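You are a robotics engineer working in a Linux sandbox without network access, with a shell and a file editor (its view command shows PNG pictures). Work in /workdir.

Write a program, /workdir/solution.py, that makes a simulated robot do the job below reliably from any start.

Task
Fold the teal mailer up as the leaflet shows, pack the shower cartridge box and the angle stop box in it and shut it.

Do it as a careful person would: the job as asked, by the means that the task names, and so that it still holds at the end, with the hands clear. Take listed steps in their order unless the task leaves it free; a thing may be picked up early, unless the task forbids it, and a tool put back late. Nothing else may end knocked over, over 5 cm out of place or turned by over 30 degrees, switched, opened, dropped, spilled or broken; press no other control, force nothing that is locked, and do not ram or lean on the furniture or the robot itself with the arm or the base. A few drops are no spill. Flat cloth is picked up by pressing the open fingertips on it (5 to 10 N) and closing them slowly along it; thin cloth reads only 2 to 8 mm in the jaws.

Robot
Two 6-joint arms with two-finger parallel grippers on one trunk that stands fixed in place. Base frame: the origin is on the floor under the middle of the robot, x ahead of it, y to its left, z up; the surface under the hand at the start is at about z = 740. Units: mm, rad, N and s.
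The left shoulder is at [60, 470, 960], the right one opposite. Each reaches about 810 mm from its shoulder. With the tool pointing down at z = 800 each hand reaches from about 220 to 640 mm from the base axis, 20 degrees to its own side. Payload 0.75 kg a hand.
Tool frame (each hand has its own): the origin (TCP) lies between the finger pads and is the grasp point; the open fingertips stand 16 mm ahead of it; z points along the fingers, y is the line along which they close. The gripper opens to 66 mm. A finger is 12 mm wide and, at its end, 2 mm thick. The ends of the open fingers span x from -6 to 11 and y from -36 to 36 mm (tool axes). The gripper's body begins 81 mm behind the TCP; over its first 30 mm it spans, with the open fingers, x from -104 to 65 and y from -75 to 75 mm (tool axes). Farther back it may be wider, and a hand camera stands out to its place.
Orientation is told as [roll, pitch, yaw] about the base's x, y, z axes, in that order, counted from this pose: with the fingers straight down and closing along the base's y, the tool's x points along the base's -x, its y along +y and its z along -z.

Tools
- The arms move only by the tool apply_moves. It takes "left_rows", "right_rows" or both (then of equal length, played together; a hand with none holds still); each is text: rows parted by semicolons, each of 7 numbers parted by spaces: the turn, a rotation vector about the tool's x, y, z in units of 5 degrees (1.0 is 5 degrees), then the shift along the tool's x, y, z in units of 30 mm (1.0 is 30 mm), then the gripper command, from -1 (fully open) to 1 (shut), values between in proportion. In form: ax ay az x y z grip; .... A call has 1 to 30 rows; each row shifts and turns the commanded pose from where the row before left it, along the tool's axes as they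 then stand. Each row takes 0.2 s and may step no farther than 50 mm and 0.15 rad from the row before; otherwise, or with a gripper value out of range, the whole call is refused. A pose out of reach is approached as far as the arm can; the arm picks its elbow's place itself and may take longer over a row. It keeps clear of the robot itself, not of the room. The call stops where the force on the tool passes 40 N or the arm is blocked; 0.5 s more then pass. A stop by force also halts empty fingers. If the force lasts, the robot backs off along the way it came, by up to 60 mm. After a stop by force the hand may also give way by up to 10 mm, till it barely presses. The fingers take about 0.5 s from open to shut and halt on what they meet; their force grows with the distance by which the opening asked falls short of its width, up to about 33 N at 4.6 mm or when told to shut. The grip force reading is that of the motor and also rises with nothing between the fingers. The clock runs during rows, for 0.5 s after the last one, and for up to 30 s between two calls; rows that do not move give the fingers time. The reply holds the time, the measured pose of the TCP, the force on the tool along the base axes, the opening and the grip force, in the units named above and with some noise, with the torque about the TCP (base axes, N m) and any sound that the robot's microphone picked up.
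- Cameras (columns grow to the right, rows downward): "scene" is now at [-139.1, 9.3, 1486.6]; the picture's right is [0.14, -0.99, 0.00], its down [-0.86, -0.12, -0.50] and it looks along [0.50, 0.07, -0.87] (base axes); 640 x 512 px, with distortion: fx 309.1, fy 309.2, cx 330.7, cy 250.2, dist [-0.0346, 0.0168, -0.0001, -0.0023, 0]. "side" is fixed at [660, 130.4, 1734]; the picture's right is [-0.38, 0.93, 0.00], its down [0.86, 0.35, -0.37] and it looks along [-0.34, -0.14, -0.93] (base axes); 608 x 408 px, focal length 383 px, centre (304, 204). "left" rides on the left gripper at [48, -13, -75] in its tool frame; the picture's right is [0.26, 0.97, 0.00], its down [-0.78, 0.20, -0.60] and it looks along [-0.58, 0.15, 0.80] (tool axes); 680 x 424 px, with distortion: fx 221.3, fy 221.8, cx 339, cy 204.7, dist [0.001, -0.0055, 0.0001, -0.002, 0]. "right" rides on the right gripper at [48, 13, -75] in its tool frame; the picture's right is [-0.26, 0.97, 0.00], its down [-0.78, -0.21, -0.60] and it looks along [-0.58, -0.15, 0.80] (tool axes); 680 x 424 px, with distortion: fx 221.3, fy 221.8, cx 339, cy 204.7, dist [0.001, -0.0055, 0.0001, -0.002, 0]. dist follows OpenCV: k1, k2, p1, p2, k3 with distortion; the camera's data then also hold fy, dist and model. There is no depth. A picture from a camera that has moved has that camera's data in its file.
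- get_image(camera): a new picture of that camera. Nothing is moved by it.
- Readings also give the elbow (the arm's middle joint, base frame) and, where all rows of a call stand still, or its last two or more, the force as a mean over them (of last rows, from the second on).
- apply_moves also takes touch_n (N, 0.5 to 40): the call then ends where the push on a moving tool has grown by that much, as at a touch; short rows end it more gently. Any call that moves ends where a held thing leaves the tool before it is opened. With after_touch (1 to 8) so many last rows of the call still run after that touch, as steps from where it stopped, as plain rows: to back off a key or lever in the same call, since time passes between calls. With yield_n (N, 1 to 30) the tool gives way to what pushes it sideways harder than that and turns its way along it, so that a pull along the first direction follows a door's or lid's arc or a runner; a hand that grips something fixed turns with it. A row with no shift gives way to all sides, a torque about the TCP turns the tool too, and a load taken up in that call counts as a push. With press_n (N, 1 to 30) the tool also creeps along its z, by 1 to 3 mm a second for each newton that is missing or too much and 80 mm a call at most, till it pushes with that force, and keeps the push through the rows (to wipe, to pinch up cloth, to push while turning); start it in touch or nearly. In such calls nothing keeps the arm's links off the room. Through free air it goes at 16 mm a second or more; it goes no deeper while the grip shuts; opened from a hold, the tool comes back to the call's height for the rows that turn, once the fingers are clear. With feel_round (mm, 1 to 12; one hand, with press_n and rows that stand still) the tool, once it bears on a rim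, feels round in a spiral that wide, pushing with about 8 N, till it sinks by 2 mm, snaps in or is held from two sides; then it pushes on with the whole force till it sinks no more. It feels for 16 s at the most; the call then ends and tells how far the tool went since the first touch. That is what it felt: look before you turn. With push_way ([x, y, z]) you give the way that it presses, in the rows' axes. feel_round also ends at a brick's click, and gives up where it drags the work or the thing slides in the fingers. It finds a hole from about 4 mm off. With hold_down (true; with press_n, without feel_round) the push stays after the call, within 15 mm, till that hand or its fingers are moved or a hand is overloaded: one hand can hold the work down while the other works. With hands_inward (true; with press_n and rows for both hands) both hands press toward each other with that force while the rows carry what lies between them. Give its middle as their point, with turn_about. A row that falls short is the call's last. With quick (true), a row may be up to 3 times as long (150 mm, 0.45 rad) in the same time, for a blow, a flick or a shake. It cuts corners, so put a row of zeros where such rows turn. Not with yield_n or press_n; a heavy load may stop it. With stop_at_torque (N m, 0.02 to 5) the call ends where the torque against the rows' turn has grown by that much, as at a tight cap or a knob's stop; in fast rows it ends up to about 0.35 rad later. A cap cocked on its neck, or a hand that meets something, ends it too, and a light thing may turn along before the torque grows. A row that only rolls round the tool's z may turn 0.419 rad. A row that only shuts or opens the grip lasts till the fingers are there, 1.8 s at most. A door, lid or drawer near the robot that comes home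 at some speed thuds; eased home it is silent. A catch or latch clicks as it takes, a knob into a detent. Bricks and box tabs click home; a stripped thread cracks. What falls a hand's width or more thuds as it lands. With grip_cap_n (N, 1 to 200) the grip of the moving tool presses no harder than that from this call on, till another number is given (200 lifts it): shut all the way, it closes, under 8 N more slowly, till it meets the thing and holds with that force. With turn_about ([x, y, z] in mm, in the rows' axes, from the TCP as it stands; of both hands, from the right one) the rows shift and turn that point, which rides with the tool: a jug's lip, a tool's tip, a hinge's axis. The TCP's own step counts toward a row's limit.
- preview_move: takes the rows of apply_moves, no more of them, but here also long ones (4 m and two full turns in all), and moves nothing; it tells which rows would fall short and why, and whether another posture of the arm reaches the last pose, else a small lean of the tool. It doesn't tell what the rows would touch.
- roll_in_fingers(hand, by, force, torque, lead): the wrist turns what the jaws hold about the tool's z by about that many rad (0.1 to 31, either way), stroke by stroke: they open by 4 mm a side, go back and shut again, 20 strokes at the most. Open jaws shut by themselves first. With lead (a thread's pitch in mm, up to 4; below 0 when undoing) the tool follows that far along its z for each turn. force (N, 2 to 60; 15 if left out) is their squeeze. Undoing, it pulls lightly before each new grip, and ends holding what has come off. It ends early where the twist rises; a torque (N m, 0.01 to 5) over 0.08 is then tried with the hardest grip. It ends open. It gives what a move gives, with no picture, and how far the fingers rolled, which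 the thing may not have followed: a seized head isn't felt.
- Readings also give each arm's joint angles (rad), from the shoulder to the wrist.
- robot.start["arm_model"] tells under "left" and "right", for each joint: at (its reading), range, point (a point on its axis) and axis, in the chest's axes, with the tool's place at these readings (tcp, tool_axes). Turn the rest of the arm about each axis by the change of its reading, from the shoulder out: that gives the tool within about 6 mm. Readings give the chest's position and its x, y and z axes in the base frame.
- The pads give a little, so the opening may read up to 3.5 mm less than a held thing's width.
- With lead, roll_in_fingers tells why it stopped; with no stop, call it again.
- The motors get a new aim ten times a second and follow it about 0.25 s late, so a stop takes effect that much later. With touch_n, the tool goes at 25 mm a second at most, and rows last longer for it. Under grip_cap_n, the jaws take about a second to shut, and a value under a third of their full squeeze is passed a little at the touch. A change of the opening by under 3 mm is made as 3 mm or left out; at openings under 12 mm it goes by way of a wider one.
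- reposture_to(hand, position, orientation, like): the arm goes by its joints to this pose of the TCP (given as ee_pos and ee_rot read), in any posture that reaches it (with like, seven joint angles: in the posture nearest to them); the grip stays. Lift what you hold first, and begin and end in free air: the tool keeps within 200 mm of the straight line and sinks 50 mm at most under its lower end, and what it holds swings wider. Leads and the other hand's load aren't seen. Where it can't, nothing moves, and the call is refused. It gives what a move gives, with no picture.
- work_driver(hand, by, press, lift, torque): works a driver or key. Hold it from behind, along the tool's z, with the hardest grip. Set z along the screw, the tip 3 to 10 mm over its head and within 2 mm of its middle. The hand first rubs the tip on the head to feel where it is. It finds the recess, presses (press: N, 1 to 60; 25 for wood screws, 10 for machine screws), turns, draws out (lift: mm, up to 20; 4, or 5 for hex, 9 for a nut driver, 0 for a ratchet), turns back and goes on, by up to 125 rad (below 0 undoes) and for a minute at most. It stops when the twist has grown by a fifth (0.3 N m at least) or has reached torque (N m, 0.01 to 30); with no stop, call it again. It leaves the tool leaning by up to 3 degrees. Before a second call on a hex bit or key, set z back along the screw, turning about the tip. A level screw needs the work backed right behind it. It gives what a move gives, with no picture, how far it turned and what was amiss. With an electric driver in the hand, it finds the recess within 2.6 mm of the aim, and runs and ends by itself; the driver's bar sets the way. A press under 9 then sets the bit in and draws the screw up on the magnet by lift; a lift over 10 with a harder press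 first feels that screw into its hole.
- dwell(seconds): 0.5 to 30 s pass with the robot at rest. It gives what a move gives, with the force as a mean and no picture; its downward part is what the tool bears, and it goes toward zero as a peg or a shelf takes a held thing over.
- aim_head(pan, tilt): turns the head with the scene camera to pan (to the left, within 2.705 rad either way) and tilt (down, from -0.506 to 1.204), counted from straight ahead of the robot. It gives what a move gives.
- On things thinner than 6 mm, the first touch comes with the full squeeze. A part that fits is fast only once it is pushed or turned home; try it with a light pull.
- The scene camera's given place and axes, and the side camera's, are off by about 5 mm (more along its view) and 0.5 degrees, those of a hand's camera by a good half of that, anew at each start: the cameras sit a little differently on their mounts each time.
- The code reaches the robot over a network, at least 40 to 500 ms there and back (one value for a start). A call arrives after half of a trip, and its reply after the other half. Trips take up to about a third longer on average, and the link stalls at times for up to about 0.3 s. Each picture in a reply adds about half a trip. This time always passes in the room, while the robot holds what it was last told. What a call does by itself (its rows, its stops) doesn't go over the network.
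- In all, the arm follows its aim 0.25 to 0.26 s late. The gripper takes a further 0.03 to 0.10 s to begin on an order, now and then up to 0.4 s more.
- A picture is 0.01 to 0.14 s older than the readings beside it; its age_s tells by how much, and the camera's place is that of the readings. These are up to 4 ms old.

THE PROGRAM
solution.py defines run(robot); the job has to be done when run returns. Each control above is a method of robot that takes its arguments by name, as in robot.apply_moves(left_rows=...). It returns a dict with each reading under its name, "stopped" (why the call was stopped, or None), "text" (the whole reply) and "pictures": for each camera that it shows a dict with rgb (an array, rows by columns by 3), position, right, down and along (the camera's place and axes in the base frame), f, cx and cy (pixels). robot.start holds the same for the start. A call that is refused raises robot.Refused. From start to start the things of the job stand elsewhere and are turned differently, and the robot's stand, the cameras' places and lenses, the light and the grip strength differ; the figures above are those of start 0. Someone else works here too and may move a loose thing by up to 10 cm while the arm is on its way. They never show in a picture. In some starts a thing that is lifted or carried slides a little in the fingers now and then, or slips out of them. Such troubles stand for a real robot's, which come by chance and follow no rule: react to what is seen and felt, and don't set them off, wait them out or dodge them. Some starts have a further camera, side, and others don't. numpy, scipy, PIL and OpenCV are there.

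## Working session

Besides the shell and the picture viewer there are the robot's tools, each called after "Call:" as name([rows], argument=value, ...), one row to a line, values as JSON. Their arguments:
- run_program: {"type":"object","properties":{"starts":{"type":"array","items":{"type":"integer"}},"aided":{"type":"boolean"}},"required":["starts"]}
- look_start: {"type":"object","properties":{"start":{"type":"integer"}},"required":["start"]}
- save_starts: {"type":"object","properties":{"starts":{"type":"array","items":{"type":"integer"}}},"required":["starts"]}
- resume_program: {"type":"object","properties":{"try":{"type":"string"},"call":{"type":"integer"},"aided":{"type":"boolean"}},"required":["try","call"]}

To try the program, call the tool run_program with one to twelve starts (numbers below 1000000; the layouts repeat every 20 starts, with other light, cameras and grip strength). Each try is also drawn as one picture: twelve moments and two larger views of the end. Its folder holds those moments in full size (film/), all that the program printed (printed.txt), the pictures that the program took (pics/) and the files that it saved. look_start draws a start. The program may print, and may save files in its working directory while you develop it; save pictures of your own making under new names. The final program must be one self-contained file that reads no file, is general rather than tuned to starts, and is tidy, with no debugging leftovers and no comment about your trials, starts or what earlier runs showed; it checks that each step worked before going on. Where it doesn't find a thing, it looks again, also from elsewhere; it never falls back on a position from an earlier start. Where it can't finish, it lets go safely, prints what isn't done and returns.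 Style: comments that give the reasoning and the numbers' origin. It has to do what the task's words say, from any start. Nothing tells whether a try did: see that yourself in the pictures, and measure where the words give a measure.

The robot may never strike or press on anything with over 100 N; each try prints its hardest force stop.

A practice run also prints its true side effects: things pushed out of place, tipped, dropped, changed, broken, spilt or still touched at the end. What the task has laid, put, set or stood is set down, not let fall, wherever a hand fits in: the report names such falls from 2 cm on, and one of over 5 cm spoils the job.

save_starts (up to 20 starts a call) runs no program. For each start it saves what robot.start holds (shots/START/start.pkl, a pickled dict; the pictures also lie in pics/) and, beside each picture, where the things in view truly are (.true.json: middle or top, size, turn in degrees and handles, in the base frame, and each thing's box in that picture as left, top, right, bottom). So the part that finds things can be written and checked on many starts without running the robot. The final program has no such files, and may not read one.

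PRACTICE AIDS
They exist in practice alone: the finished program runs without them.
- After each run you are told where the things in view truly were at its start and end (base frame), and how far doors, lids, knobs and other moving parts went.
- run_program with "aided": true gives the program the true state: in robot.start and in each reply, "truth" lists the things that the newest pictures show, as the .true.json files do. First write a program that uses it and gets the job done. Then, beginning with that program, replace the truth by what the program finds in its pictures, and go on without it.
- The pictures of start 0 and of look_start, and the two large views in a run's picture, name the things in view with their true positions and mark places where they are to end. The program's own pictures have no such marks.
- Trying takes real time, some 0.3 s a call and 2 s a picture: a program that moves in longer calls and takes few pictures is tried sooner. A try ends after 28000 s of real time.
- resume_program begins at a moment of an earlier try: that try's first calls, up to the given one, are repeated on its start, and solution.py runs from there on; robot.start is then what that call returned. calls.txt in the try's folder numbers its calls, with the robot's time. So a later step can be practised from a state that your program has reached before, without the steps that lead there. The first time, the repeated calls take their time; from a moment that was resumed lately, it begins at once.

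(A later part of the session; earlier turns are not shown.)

```bash
cd /workdir && ls dev runs && wc -l dev/*.py
```

```text
dev:
a_math.py
b_model.py
c_arm.py
d_sight.py
e_bot.py
f_job.py
lib.py
vis.py
x1.py
x2.py
x3.py
z_debug.py

runs:
002_start0
003_start6
004_start6
005_start6
006_start6
007_start6
008_start6
009_start6
010_start6
011_start6
012_start6
013_start5
013_start6
014_start5
015_start6
   66 dev/a_math.py
   75 dev/b_model.py
  206 dev/c_arm.py
  247 dev/d_sight.py
   53 dev/e_bot.py
   96 dev/f_job.py
  192 dev/lib.py
  112 dev/vis.py
   17 dev/x1.py
   23 dev/x2.py
    9 dev/x3.py
   70 dev/z_debug.py
 1166 total
```

```bash
cd /workdir && cat dev/a_math.py dev/b_model.py dev/c_arm.py
```

```text
import cv2
import numpy as np
from scipy.spatial.transform import Rotation

EX, EY, EZ = np.eye(3)
TABLE = 740.0


class Trouble(Exception):
    """A step did not work out."""


class OutOfReach(Trouble):
    """The arm cannot take a pose, or not smoothly."""


def vec(*a):
    return np.array(a, float)


def unit(v):
    return np.asarray(v, float) / np.linalg.norm(v)


def sind(a):
    return np.sin(np.radians(a))


def cosd(a):
    return np.cos(np.radians(a))


def wrap(a, period=360):
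    return (a + period / 2) % period - period / 2


def expm(v):
    return cv2.Rodrigues(np.array(v, float))[0]


def logm(R):
    return Rotation.from_matrix(R).as_rotvec()


def rot(axis, degrees):
    return expm(unit(axis) * np.radians(degrees))


def heading(degrees):
    return vec(cosd(degrees), sind(degrees), 0)


def frame(z, y):
    """Tool axes with the fingers along z, closing as nearly along y as can be."""
    z = unit(z)
    y = unit(y - z * (y @ z))
    return np.c_[np.cross(y, z), y, z]


def slant(way, dip, up):
    """Fingers along the level direction `way`, dipped by `dip` degrees, one above the other.

    up = 1 puts the tool's +y on top, -1 its -y.
    """
    return frame(way * cosd(dip) - EZ * sind(dip), up * (way * sind(dip) + EZ * cosd(dip)))


# ------------------------------------------------------------------ the mailer's shape
# Its own axes: x along the long side, y from the front wall toward the lid, z up, the
# origin under the middle of the floor. The outline is that of the flat blank, in mm.
CARD = 3.0


def both_halves(half):
    return half + [(-x, y) for x, y in half[::-1]]


def strip(x0, x1, y):
    return [(x0, -y), (x1, -y), (x1, y), (x0, y)]


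EAR = [(90, 53.2), (132, 54), (136.2, 58.5), (136.2, 84.5), (113, 98.5), (90, 100.5)]
WING = [(82, 105.5), (97, 112), (109.5, 124.7), (122.8, 148), (122.8, 181.2), (82, 195.8)]
# name: the panel it hangs on, a point of its crease, the way out from there, its outline
PANELS = {
    'floor': (None, (0, 0), (1, 0), strip(-93.3, 93.3, 51.5)),
    'front': ('floor', (0, -51.5), (0, -1), both_halves([(11, -102), (90, -102), (90, -51.5)])),
    'back': ('floor', (0, 51.5), (0, 1), both_halves([(90, 51.5), (90, 102.6)])),
    'lid': ('back', (0, 102.6), (0, 1), both_halves([(82, 102.6), (82, 202.1)])),
    'tuck': ('lid', (0, 202.1), (0, 1),
             both_halves([(76.5, 202.1), (76.5, 224), (74.7, 234), (67, 244), (55, 247)])),
}
END = {1: ' right', -1: ' left'}
for _side, _end in END.items():
    for _name, _parent, _x, _outline in (
            ('front ear', 'front', 90, [(x, -y) for x, y in EAR]),
            ('back ear', 'back', 90, EAR),
            ('wing', 'lid', 82, WING),
            ('outer', 'floor', 93.3, strip(93.3, 144.3, 52.7)),
            ('rim', 'outer' + _end, 144.3, strip(144.3, 151.1, 48.5)),
            ('inner', 'rim' + _end, 151.1, [(151.1, -48.5), (199.8, -45.8), (199.8, 45.8), (151.1, 48.5)])):
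        PANELS[_name + _end] = (_parent, (_side * _x, 0), (_side, 0), [(_side * x, y) for x, y in _outline])
INDEX = {name: i for i, name in enumerate(PANELS)}
CORNERS = [np.array([(x, y, z) for x, y in panel[3] for z in (0, CARD)]) for panel in PANELS.values()]
# CARRIED[i, j]: panel i moves when crease j turns
CARRIED = np.eye(len(PANELS), dtype=bool)
for _name, _panel in PANELS.items():
    if _panel[0]:
        CARRIED[INDEX[_name]] |= CARRIED[INDEX[_panel[0]]]


def outline_samples(spacing=4.0):
    """Panel, place and direction of points along both faces' outlines."""
    found = []
    for i, (_, _, _, outline) in enumerate(PANELS.values()):
        outline = np.array(outline, float)
        for a, b in zip(outline, np.roll(outline, -1, 0)):
            n = max(1, int(np.linalg.norm(b - a) / spacing))
            found += [(i, *(a + (b - a) * (k + 0.5) / n), z, *unit(b - a), 0) for k in range(n) for z in (0, CARD)]
    found = np.array(found)
    # The thumb notch takes 22 mm out of the front wall's edge.
    found = found[(np.abs(found[:, 1]) > 12) | (found[:, 2] > -100)]
    return found[:, 0].astype(int), found[:, 1:4], found[:, 4:]


SAMPLES = outline_samples()


def place_panels(x, y, angles):
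    """Rotation, shift, crease axis and crease point of each panel; angles[0] is the yaw."""
    R, t, axes = [rot(EZ, angles[0])], [vec(x, y, TABLE)], [EZ]
    points = [t[0]]
    for (parent, crease, out, _), angle in zip(list(PANELS.values())[1:], angles[1:]):
        j, crease, axis = INDEX[parent], vec(*crease, CARD / 2), vec(out[1], -out[0], 0)
        turn = rot(axis, angle)
        axes.append(R[j] @ axis)
        points.append(t[j] + R[j] @ crease)
        t.append(t[j] + R[j] @ (crease - turn @ crease))
        R.append(R[j] @ turn)
    return np.array(R), np.array(t), np.array(axes), np.array(points)


# ------------------------------------------------------------------ the arms
JOINTS = [0, 1, 3, 4, 5, 6]  # the third of the seven readings belongs to no joint
# Measured on the arms: how stiff each joint's motor is (N mm/rad), and by how much (rad)
# friction keeps it short of its aim.
STIFFNESS = vec(80, 230, 220, 50, 90, 15) * 1000
STICKING = vec(0.004, 0.0115, 0.0085, 0.004, 0.0035, 0.006)
OPEN = 66.0
TIP = vec(3, 0, 16)  # middle of the shut fingertips, in tool axes
# The finger on the +y side with the jaws shut: a pyramid from the tip to the knuckle, then a post.
FINGER = np.array([(-3, 0, 16), (9, 0, 16), (-3, 2.5, 16), (9, 2.5, 16), (-21, 7, -58), (29, 6, -52),
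                   (29, 20, -52), (24, 27, -60), (-21, 26, -60), (-21, 8, -81), (19, 8, -81),
                   (19, 30, -81), (-21, 30, -81)], float)


def block(xs, ys, zs):
    return np.array([(x, y, z) for x in xs for y in ys for z in zs], float)


# The gripper's body is a cross of the fingers' rail and the camera bracket, then comes the wrist.
BODY = [block((-22, 22), (-75, 75), (-120, -81)), block((-104, 65), (-25, 25), (-140, -65)),
        block((-35, 35), (-35, 35), (-230, -110))]


class Kinematics:
    def __init__(self, start, hand):
        model, chest = start['arm_model'][hand], np.array(start['chest position'], float)
        self.at = np.array(model['at'])[JOINTS]
        self.low, self.high = np.array(model['range'])[JOINTS].T
        self.points = np.array(model['point'], float)[JOINTS] + chest
        self.axes = np.array([unit(model['axis'][j]) for j in JOINTS])
        self.tcp = np.array(model['tcp']) + chest
        self.tool = Rotation.from_matrix(np.array(model['tool_axes']).T).as_matrix()

    def forward(self, q):
        """The TCP, the tool's axes, and each joint's axis and a point on it."""
        R, t, axes, points = np.eye(3), np.zeros(3), [], []
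        for axis, point, turn in zip(self.axes, self.points, q - self.at):
            axes.append(R @ axis)
            points.append(R @ point + t)
            Q = expm(axis * turn)
            t, R = t + R @ (point - Q @ point), R @ Q
        return R @ self.tcp + t, R @ self.tool, np.array(axes), np.array(points)

    def inverse(self, p, R, q):
        """Joint angles near q for a pose, and what is left (mm; turns count at the hand's length)."""
        q = np.array(q, float)
        for _ in range(60):
            now, Q, axes, points = self.forward(q)
            error = np.r_[p - now, logm(R @ Q.T) * 200]
            if np.abs(error).max() < 0.01:
                break
            J = np.r_[np.cross(axes, now - points).T, axes.T * 200]
            step = np.linalg.solve(J.T @ J + np.eye(6) * min(100, error @ error * 0.01 + 1e-3), J.T @ error)
            q += step * min(1, 0.3 / np.abs(step).max())
        return q, np.abs(error).max()

    def posture(self, p, R):
        """The one posture used for a pose: elbow up, wrist bent downward."""
        q = self.inverse(p, R, self.at)[0]
        if q[4] < 0:
            q[3:] = q[3] + np.pi, -q[4], q[5] + np.pi
        return wrap(q, 2 * np.pi)

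    def allows(self, q):
        return bool(((q > self.low + 0.1) & (q < self.high - 0.1)).all())


class Arm:
    """One arm, steered by the true pose (p, R) of a working point `tip` on the tool.

    The motors get that pose's joint angles, less the encoders' offsets that the cameras
    have shown, plus what friction will swallow, plus what it takes to press with `force`.
    """

    def __init__(self, bot, hand):
        self.bot, self.hand = bot, hand
        self.side = -1 if hand == 'left' else 1  # the arm reaches in along side * y
        self.kin = Kinematics(bot.reading, hand)
        self.offsets = np.zeros(6)
        self.tip, self.opening = TIP, OPEN
        # Per joint: a steady lag and the friction's band, learnt from moves through the air.
        self.lag = np.c_[np.zeros(6), STICKING]
        self.lag_cov = np.tile(np.diag([0.003 ** 2, 0.002 ** 2]), (6, 1, 1))
        self.restart()

    def read_pose(self):
        r = self.bot.reading
        turn = Rotation.from_euler('xyz', r[self.hand + '_ee_rot']).as_matrix()
        return np.array(r[self.hand + '_ee_pos'], float), turn @ np.diag([-1.0, 1, -1])

    def read_joints(self, pose=None):
        near = np.array(self.bot.reading[self.hand + '_joint angles'])[JOINTS]
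        return self.kin.inverse(*(pose or self.read_pose()), near)[0]

    def true_pose(self):
        return self.kin.forward(self.read_joints() + self.offsets)[:2]

    def where(self):
        p, R = self.true_pose()
        return p + R @ self.tip

    def gap(self):
        return self.bot.reading[self.hand + '_opening']

    def felt(self):
        return np.array(self.bot.reading[self.hand + '_ft_force'], float)

    def from_here(self):
        """Plan on from where the hand has got to, not from where it was sent."""
        self.q, self.p, self.R = self.read_joints(), self.where(), self.true_pose()[1]

    def restart(self):
        """After a stop the robot takes the measured pose as its command."""
        self.from_here()
        self.sent, self.aim = self.read_pose(), self.q.copy()
        self.force, self.lean, self.give = np.zeros(3), np.zeros(6), np.zeros(6)

    def work_with(self, tip):
        self.p, self.tip = self.p + self.R @ (tip - self.tip), tip

    def row(self, p, R):
        """The text of the row that takes the command to this pose."""
        p0, R0 = self.sent
        self.sent = p, R
        grip = np.clip(1 - 2 * self.opening / OPEN, -1, 1)
        return ' '.join('%.5f' % v for v in np.r_[np.degrees(logm(R0.T @ R)) / 5, R0.T @ (p - p0) / 30, grip])

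    def solve(self, p, R, near):
        q, left = self.kin.inverse(p - R @ self.tip, R, near + self.offsets)
        if left > 0.5 or not self.kin.allows(q - self.offsets):
            raise OutOfReach(f'the {self.hand} hand cannot reach {np.round(p)}')
        return q - self.offsets

    def rows(self, way):
        """Rows through the waypoints: dicts that may hold p, R, opening, force, step (mm a row), n (rows)."""
        before, rows = dict(self.__dict__), []
        try:
            for point in way:
                p0, R0, f0 = self.p, self.R, self.force
                p1, R1, f1 = point.get('p', p0), point.get('R', R0), point.get('force', f0)
                self.opening = point.get('opening', self.opening)
                turn = logm(R0.T @ R1)
                # A row may carry the TCP 50 mm and 0.15 rad; the rest is room for the corrections.
                n = int(np.ceil(max(point.get('n', 1), np.linalg.norm(p1 - p0) / point.get('step', 25),
                                    np.linalg.norm(p1 - p0 - (R1 - R0) @ self.tip) / 34,
                                    np.linalg.norm(turn) / 0.1) - 1e-6))
                for t in np.arange(1, n + 1) / n:
                    rows.append(self.row_to(p0 + (p1 - p0) * t, R0 @ expm(turn * t), f0 + (f1 - f0) * t))
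                self.p, self.R, self.force = p1, R1, f1
        except OutOfReach:
            self.__dict__.update(before)
            raise
        return rows

    def row_to(self, p, R, force):
        q = self.solve(p, R, self.q)
        if np.abs(q - self.q).max() > 0.35:
            raise OutOfReach(f'the {self.hand} wrist would whip round at {np.round(p)}')
        _, _, axes, points = self.kin.forward(q + self.offsets)
        give = np.cross(axes, p - points) @ force / STIFFNESS
        # Friction acts against the way a joint last went; it flips within a milliradian.
        self.lean = np.clip(self.lean + (q - self.q + 0.3 * (give - self.give)) / 0.001, -1, 1)
        self.lag_cov = self.lag_cov + np.diag([np.abs(q - self.q).max() * 0.006 ** 2, 0])
        self.q, self.give = q, give
        self.aim = q + self.lag[:, 0] + self.lean * self.lag[:, 1] + give
        return self.row(*self.kin.forward(self.aim)[:2])

    def learn(self, q_before):
        """Kalman step for each joint that has just slid to rest in free air."""
        q = self.read_joints()
        for j in range(6):
            if abs(q[j] - q_before[j]) > 0.003 and abs(self.lean[j]) == 1:
                h, P = vec(1, self.lean[j]), self.lag_cov[j]
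                gain = P @ h / (h @ P @ h + 0.002 ** 2)
                self.lag[j] += gain * (self.aim[j] - q[j] - h @ self.lag[j])
                P -= np.outer(gain, h @ P)

    def follow(self, way, **options):
        return self.bot.play({self: way}, **options)

    def go(self, **point):
        return self.follow([point])

    def fly(self, way, within=None):
        """Follow the way through free air; with `within`, nudge until that near its end."""
        self.bot.fly({self: way}, within)

    def swing_way(self, p, R, **point):
        """Waypoints that turn all joints evenly, which no wrist singularity can upset."""
        q0, q1 = self.q, self.solve(p, R, self.kin.posture(p - R @ self.tip, R) - self.offsets)
        n = int(np.abs(q1 - q0).max() / 0.055) + 1
        poses = [self.kin.forward(q0 + (q1 - q0) * i / n + self.offsets)[:2] for i in range(1, n + 1)]
        return [dict(point, p=tcp + Q @ self.tip, R=Q, step=40) for tcp, Q in poses]

    def fingers(self):
        """Corner points of both fingers in the base frame."""
        p, R = self.true_pose()
        return [p + ((FINGER + EY * self.gap() / 2) * vec(1, s, 1)) @ R.T for s in (1, -1)]

    def links(self):
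        """Rough convex bodies of the gripper's body, the forearm and the upper arm."""
        p, R, _, points = self.kin.forward(self.read_joints() + self.offsets)
        cube = block(*[(-32, 32)] * 3)
        return [p + part @ R.T for part in BODY] + [np.r_[points[i] + cube, points[j] + cube] for i, j in ((1, 2), (2, 4))]
```

```bash
cd /workdir && cat dev/d_sight.py dev/e_bot.py
```

```text
# ------------------------------------------------------------------ seeing
def look_up(image, uv):
    return cv2.remap(image, uv[..., 0].astype(np.float32), uv[..., 1].astype(np.float32), cv2.INTER_LINEAR)


def camera_pose(picture):
    axes = np.array([picture['right'], picture['down'], picture['along']], float).T
    return np.array(picture['position'], float), Rotation.from_matrix(axes).as_matrix()


class View:
    """A picture freed of lens distortion, with its camera's pose."""

    def __init__(self, camera, picture):
        self.camera = camera
        self.given = self.p, self.R = camera_pose(picture)
        self.f, self.c = vec(picture['f'], picture.get('fy', picture['f'])), vec(picture['cx'], picture['cy'])
        K = np.array([[self.f[0], 0, self.c[0]], [0, self.f[1], self.c[1]], [0, 0, 1]])
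        dist = np.array(picture.get('dist', np.zeros(5)), float)
        self.rgb = cv2.undistort(np.ascontiguousarray(picture['rgb'], np.uint8), K, dist)
        self.shape = self.rgb.shape[:2]
        inside = cv2.undistort(np.full(self.shape, 255, np.uint8), K, dist)
        self.usable = (cv2.erode(inside, np.ones((3, 3), np.uint8), borderValue=0) > 250).astype(np.float32)
        self.soft = cv2.GaussianBlur(self.rgb.astype(np.float32), (0, 0), 0.7)
        red, green = self.soft[..., 0], self.soft[..., 1]
        # About +0.3 on the card, -0.2 on wood and 0 on the robot, in light and in shade.
        self.teal = (green - red) / (green + red + 12)

    def local(self, P):
        return (P - self.p) @ self.R

    def pixel(self, P):
        Q = self.local(P)
        return Q[..., :2] / np.maximum(Q[..., 2:], 5) * self.f + self.c

    def at_height(self, uv, z):
        rays = np.c_[(np.reshape(uv, (-1, 2)) - self.c) / self.f, np.ones(np.size(uv) // 2)] @ self.R.T
        return self.p + rays * (z - self.p[2]) / rays[:, 2:]

    def cover(self, bodies):
        """Mask of the pixels that these convex bodies cover."""
        mask, near = np.zeros(self.shape, np.uint8), 8
        for corners in bodies:
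            Q = self.local(corners)
            behind, ahead = Q[Q[:, 2] < near, None], Q[None, Q[:, 2] >= near]
            if ahead.size:
                cut = behind + (ahead - behind) * (near - behind[..., 2:]) / (ahead - behind)[..., 2:]
                Q = np.r_[ahead[0], cut.reshape(-1, 3)]
                outline = cv2.convexHull(((Q[:, :2] / Q[:, 2:] * self.f + self.c) * 16).astype(np.int32))
                cv2.fillConvexPoly(mask, outline, 1, cv2.LINE_8, 4)
        return mask

    def ignore(self, bodies, margin):
        self.usable[cv2.dilate(self.cover(bodies), np.ones((2 * margin + 1,) * 2, np.uint8)) > 0] = 0

    def silhouette(self, R, t):
        """Samples on the posed mailer's silhouette: panel, place, pixel and outward normal."""
        panel, P, along = SAMPLES
        P, along = np.einsum('nij,nj->ni', R[panel], P) + t[panel], np.einsum('nij,nj->ni', R[panel], along)
        uv = self.pixel(P)
        d = self.pixel(P + along * 0.1) - uv
        normal = np.c_[d[:, 1], -d[:, 0]] / (np.linalg.norm(d, axis=1, keepdims=True) + 1e-9)
        mask = self.cover([c @ Q.T + p for c, Q, p in zip(CORNERS, R, t)]).astype(np.float32)
        drop = look_up(mask, uv[:, None] + normal[:, None] * vec(-4, -2, 2, 4)[:, None]) @ vec(1, 1, -1, -1)
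        keep = (np.abs(drop) > 1.7) & (self.local(P)[:, 2] > 15) & (look_up(self.usable, uv[:, None])[:, 0] > 0.99)
        return panel[keep], P[keep], uv[keep], (normal * np.sign(drop)[:, None])[keep]

    def edge_offsets(self, uv, normal, reach):
        """How far along each normal the nearest end of the teal lies (nan if none within reach)."""
        if not len(uv):
            return np.zeros(0)
        steps = np.arange(-reach - 4, reach + 5.0)
        line = uv[:, None] + normal[:, None] * steps[:, None]
        teal, usable = look_up(self.teal, line), look_up(self.usable, line) > 0.99
        i = np.arange(4, len(steps) - 5)
        inner, outer = np.minimum(teal[:, i - 2], teal[:, i - 3]), np.maximum(teal[:, i + 3], teal[:, i + 4])
        half = (inner + outer) / 2
        edge = ((inner > 0.06) & (outer < 0) & (inner - outer > 0.14) & (teal[:, i] >= half)
                & (teal[:, i + 1] < half) & usable[:, i - 3] & usable[:, i + 4])
        offset = np.where(edge, steps[i] + (teal[:, i] - half) / np.maximum(teal[:, i] - teal[:, i + 1], 1e-3), 1e9)
        offset = offset[np.arange(len(uv)), np.abs(offset).argmin(1)]
        return np.where(offset < 1e8, offset, np.nan)


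class Sight:
    """A Kalman filter over all that the pictures tell.

    Its state (mm, degrees): per arm six encoder offsets and the hand camera's error on its
    mount; the head camera's error; the mailer's x, y, yaw and its sixteen crease angles.
    """
    FIRST = {'left': 0, 'right': 12, 'scene': 24}
    XY, ANGLES = 30, 32

    def __init__(self, bot):
        self.bot = bot
        # The maker's figures: tips 2 to 6 degrees off, mostly at the wrist; the head camera
        # 5 mm and 0.5 degrees off, a hand camera a good half of that.
        arm = [1, 0.6, 0.6, 3, 2, 2] + [3] * 3 + [0.3] * 3
        self.x = np.zeros(self.ANGLES + len(PANELS))
        self.P = np.diag(np.r_[arm, arm, [6] * 3, [0.5] * 3, [0.01] * (2 + len(PANELS))] ** 2)
        self.mounts = {}
        for arm in bot.arms:
            (p, R), (cp, cR) = arm.read_pose(), camera_pose(bot.reading['pictures'][arm.hand])
            self.mounts[arm.hand] = R.T @ (cp - p), R.T @ cR

    # --- the mailer as now believed
    def centre(self):
        return vec(*self.x[self.XY:self.ANGLES], TABLE)

    def yaw(self):
        return self.x[self.ANGLES]

    def axes(self):
        return rot(EZ, self.yaw()).T

    def point(self, x, y, z):
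        return self.centre() + vec(x, y, z) @ self.axes()

    def angle(self, panel):
        return self.x[self.ANGLES + INDEX[panel]]

    def panels(self, x=None):
        x = self.x if x is None else x
        return place_panels(x[self.XY], x[self.XY + 1], x[self.ANGLES:])

    def reset(self, i, value, spread):
        self.P[i, :] = self.P[:, i] = 0
        self.x[i], self.P[i, i] = value, spread ** 2

    def expect(self, panel, angle, spread):
        self.reset(self.ANGLES + INDEX[panel], angle, spread)

    def expect_place(self, p, yaw, mm, degrees):
        self.reset(self.XY, p[0], mm)
        self.reset(self.XY + 1, p[1], mm)
        self.expect('floor', yaw, degrees)

    def loosen(self, mm, degrees):
        i = np.arange(self.XY, self.ANGLES + 1)
        self.P[i, i] += vec(mm, mm, degrees) ** 2

    # --- pictures
    def view(self, camera):
        view = View(camera, self.bot.picture(camera))
        if camera != 'scene':
            shift, turn = self.mounts[camera]
            tool = view.R @ turn.T
            view.joints = self.bot.arm(camera).read_joints((view.p - tool @ shift, tool))
        self.aim(view, self.x)
        for arm in self.bot.arms:
            view.ignore(*((arm.fingers(), 8) if arm.hand == camera else (arm.fingers() + arm.links(), 3)))
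        return view

    def aim(self, view, x):
        """Pose the view's camera for state x; returns how its shift and turn (rad) follow x."""
        i, B = self.FIRST[view.camera], np.zeros((6, len(x)))
        if view.camera == 'scene':
            tool, (p, R) = np.eye(3), view.given
        else:
            tcp, tool, axes, points = self.bot.arm(view.camera).kin.forward(view.joints + np.radians(x[i:i + 6]))
            shift, turn = self.mounts[view.camera]
            p, R = tcp + tool @ shift, tool @ turn
            B[:, i:i + 6] = np.radians(np.r_[np.cross(axes, p - points).T, axes.T])
            i += 6
        view.p, view.R = p + tool @ x[i:i + 3], expm(tool @ np.radians(x[i + 3:i + 6])) @ R
        B[:3, i:i + 3], B[3:, i + 3:i + 6] = tool, np.radians(tool)
        return B

    def match(self, view, x, reach):
        """Offsets (px) from the model's silhouette to the teal's edge, and how they follow x."""
        B = self.aim(view, x)
        R, t, axes, points = self.panels(x)
        panel, P, uv, normal = view.silhouette(R, t)
        offset = view.edge_offsets(uv, normal, reach)
        C, n = view.local(P), normal * view.f
        pull = np.c_[n, -(n * C[:, :2]).sum(1) / C[:, 2]] / C[:, 2:] @ view.R.T
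        J = -np.c_[pull, np.cross(P - view.p, pull)] @ B
        J[:, self.XY:self.ANGLES] = pull[:, :2]
        J[:, self.ANGLES:] = np.radians(np.einsum('nj,nkj->nk', pull, np.cross(axes, P[:, None] - points))) * CARRIED[panel]
        return offset, J, uv, panel

    def fit(self, views, x, reaches):
        """Robust Gauss-Newton from x, with a shrinking search; returns state, information, fitting share."""
        prior = information = np.linalg.inv(self.P)
        for reach in reaches:
            found = [self.match(view, x, reach) for view in views]
            offset, J = np.concatenate([f[0] for f in found]), np.concatenate([f[1] for f in found])
            offset, J = offset[np.isfinite(offset)], J[np.isfinite(offset)]
            step, scale = np.zeros(len(x)), max(reach / 4, 1)
            for _ in range(4):
                # Neighbouring samples err alike, so four of them count as one.
                weight = 1 / (1 + ((offset - J @ step) / scale) ** 2) ** 2 / scale ** 2 / 4
                information = J.T @ (J * weight[:, None]) + prior
                step = np.linalg.solve(information, J.T @ (weight * offset) + prior @ (self.x - x))
            x = x + step
        offset = np.concatenate([self.match(view, x, 3)[0] for view in views])
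        hits = int((np.abs(offset) < 1.5).sum())
        return x, information, hits, hits / max(len(offset), 1)

    def update(self, views, tries=1, share=0.5):
        """Take the views in, if the model comes to fit that share of their silhouettes."""
        spread = np.linalg.cholesky(self.P)
        best, random = None, np.random.default_rng(0)
        for i in range(tries):
            start = self.x + (spread @ random.normal(size=len(self.x)) if i else 0)
            x, information, hits, fitting = self.fit(views, start, (30, 20, 12, 8, 5, 4, 3, 3))
            score = hits * fitting - (x - self.x) @ np.linalg.solve(self.P, x - self.x)
            if best is None or score > best[0]:
                best = score, x, information, hits, fitting
            if fitting > 0.85:
                break
        _, x, information, hits, fitting = best
        self.bot.debug_fit(views, x, hits, fitting)
        good = fitting >= share and hits >= 40
        if good:
            self.x, self.P = x, np.linalg.inv(information)
            self.P = (self.P + self.P.T) / 2
            for arm in self.bot.arms:
                i = self.FIRST[arm.hand]
                arm.offsets = np.radians(x[i:i + 6])
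        for view in views:
            self.aim(view, self.x)
        return good

    def look(self, *cameras, **options):
        return self.update([self.view(camera) for camera in cameras], **options)

    def find_blank(self):
        """Search the head camera's picture, seen from above, for the flat blank at any yaw."""
        view, cell = self.view('scene'), 4.0
        xs, ys = np.arange(-40, 900, cell), np.arange(-600, 600, cell)
        grid = np.stack(np.broadcast_arrays(xs[:, None], ys[None], TABLE + CARD), -1)
        teal = np.clip(look_up(view.teal, view.pixel(grid)), -0.15, 0.15)
        best, half = (-np.inf,), 66  # the blank reaches 257 mm from its origin
        for yaw in range(0, 360, 4):
            shape = np.zeros((2 * half + 1,) * 2, np.uint8)
            for corners in CORNERS:
                cells = (corners @ rot(EZ, yaw).T)[:, 1::-1] / cell + half
                cv2.fillConvexPoly(shape, cv2.convexHull((cells * 16).astype(np.int32)), 1, cv2.LINE_8, 4)
            # Teal inside counts for it, teal in a band around it against it.
            template = 2.0 * shape - cv2.dilate(shape, np.ones((9, 9), np.uint8))
            _, score, _, (j, i) = cv2.minMaxLoc(cv2.matchTemplate(teal, template.astype(np.float32), cv2.TM_CCORR))
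            best = max(best, (score, xs[i + half], ys[j + half], yaw))
        self.expect_place(best[1:3], best[3], 15, 4)
        return self.update([view], share=0.4)


# ------------------------------------------------------------------ the robot as a whole
class Bot:
    def __init__(self, robot):
        self.robot, self.reading = robot, robot.start
        self.arms = self.left, self.right = Arm(self, 'left'), Arm(self, 'right')
        self.sight = Sight(self)

    def arm(self, hand):
        return self.left if hand == 'left' else self.right

    def call(self, control, **arguments):
        reply = getattr(self.robot, control)(**arguments)
        if 'left_ee_pos' in reply:
            self.reading = reply
        return reply

    def picture(self, camera):
        return self.call('get_image', camera=camera)['pictures'][camera]

    def play(self, ways, **options):
        """Take each arm along its way, together. False if the robot stopped short."""
        before = {arm: dict(arm.__dict__) for arm in ways}
        try:
            rows = {arm: arm.rows(way) for arm, way in ways.items()}
        except OutOfReach:
            for arm in ways:
                arm.__dict__.update(before[arm])
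            raise
        count = max(map(len, rows.values()))
        for arm in rows:
            rows[arm] += [arm.row(*arm.sent)] * (count - len(rows[arm]))
        for i in range(0, count, 30):
            reply = self.call('apply_moves', **{arm.hand + '_rows': ';'.join(rows[arm][i:i + 30]) for arm in rows}, **options)
            if reply['stopped'] or 'short' in reply['text']:
                for arm in rows:
                    arm.restart()
                return False
        return True

    def fly(self, ways, within=None):
        for _ in range(4):
            before = {arm: arm.read_joints() for arm in ways}
            if not self.play({arm: [dict(way[0], force=np.zeros(3))] + way[1:] for arm, way in ways.items()}):
                raise Trouble('a hand met something on its way')
            for arm in ways:
                arm.learn(before[arm])
            ways = {arm: [{}] for arm in ways if within and np.linalg.norm(arm.where() - arm.p) > within}
            if not ways:
                break
            for arm in ways:
                arm.q = arm.read_joints()
```

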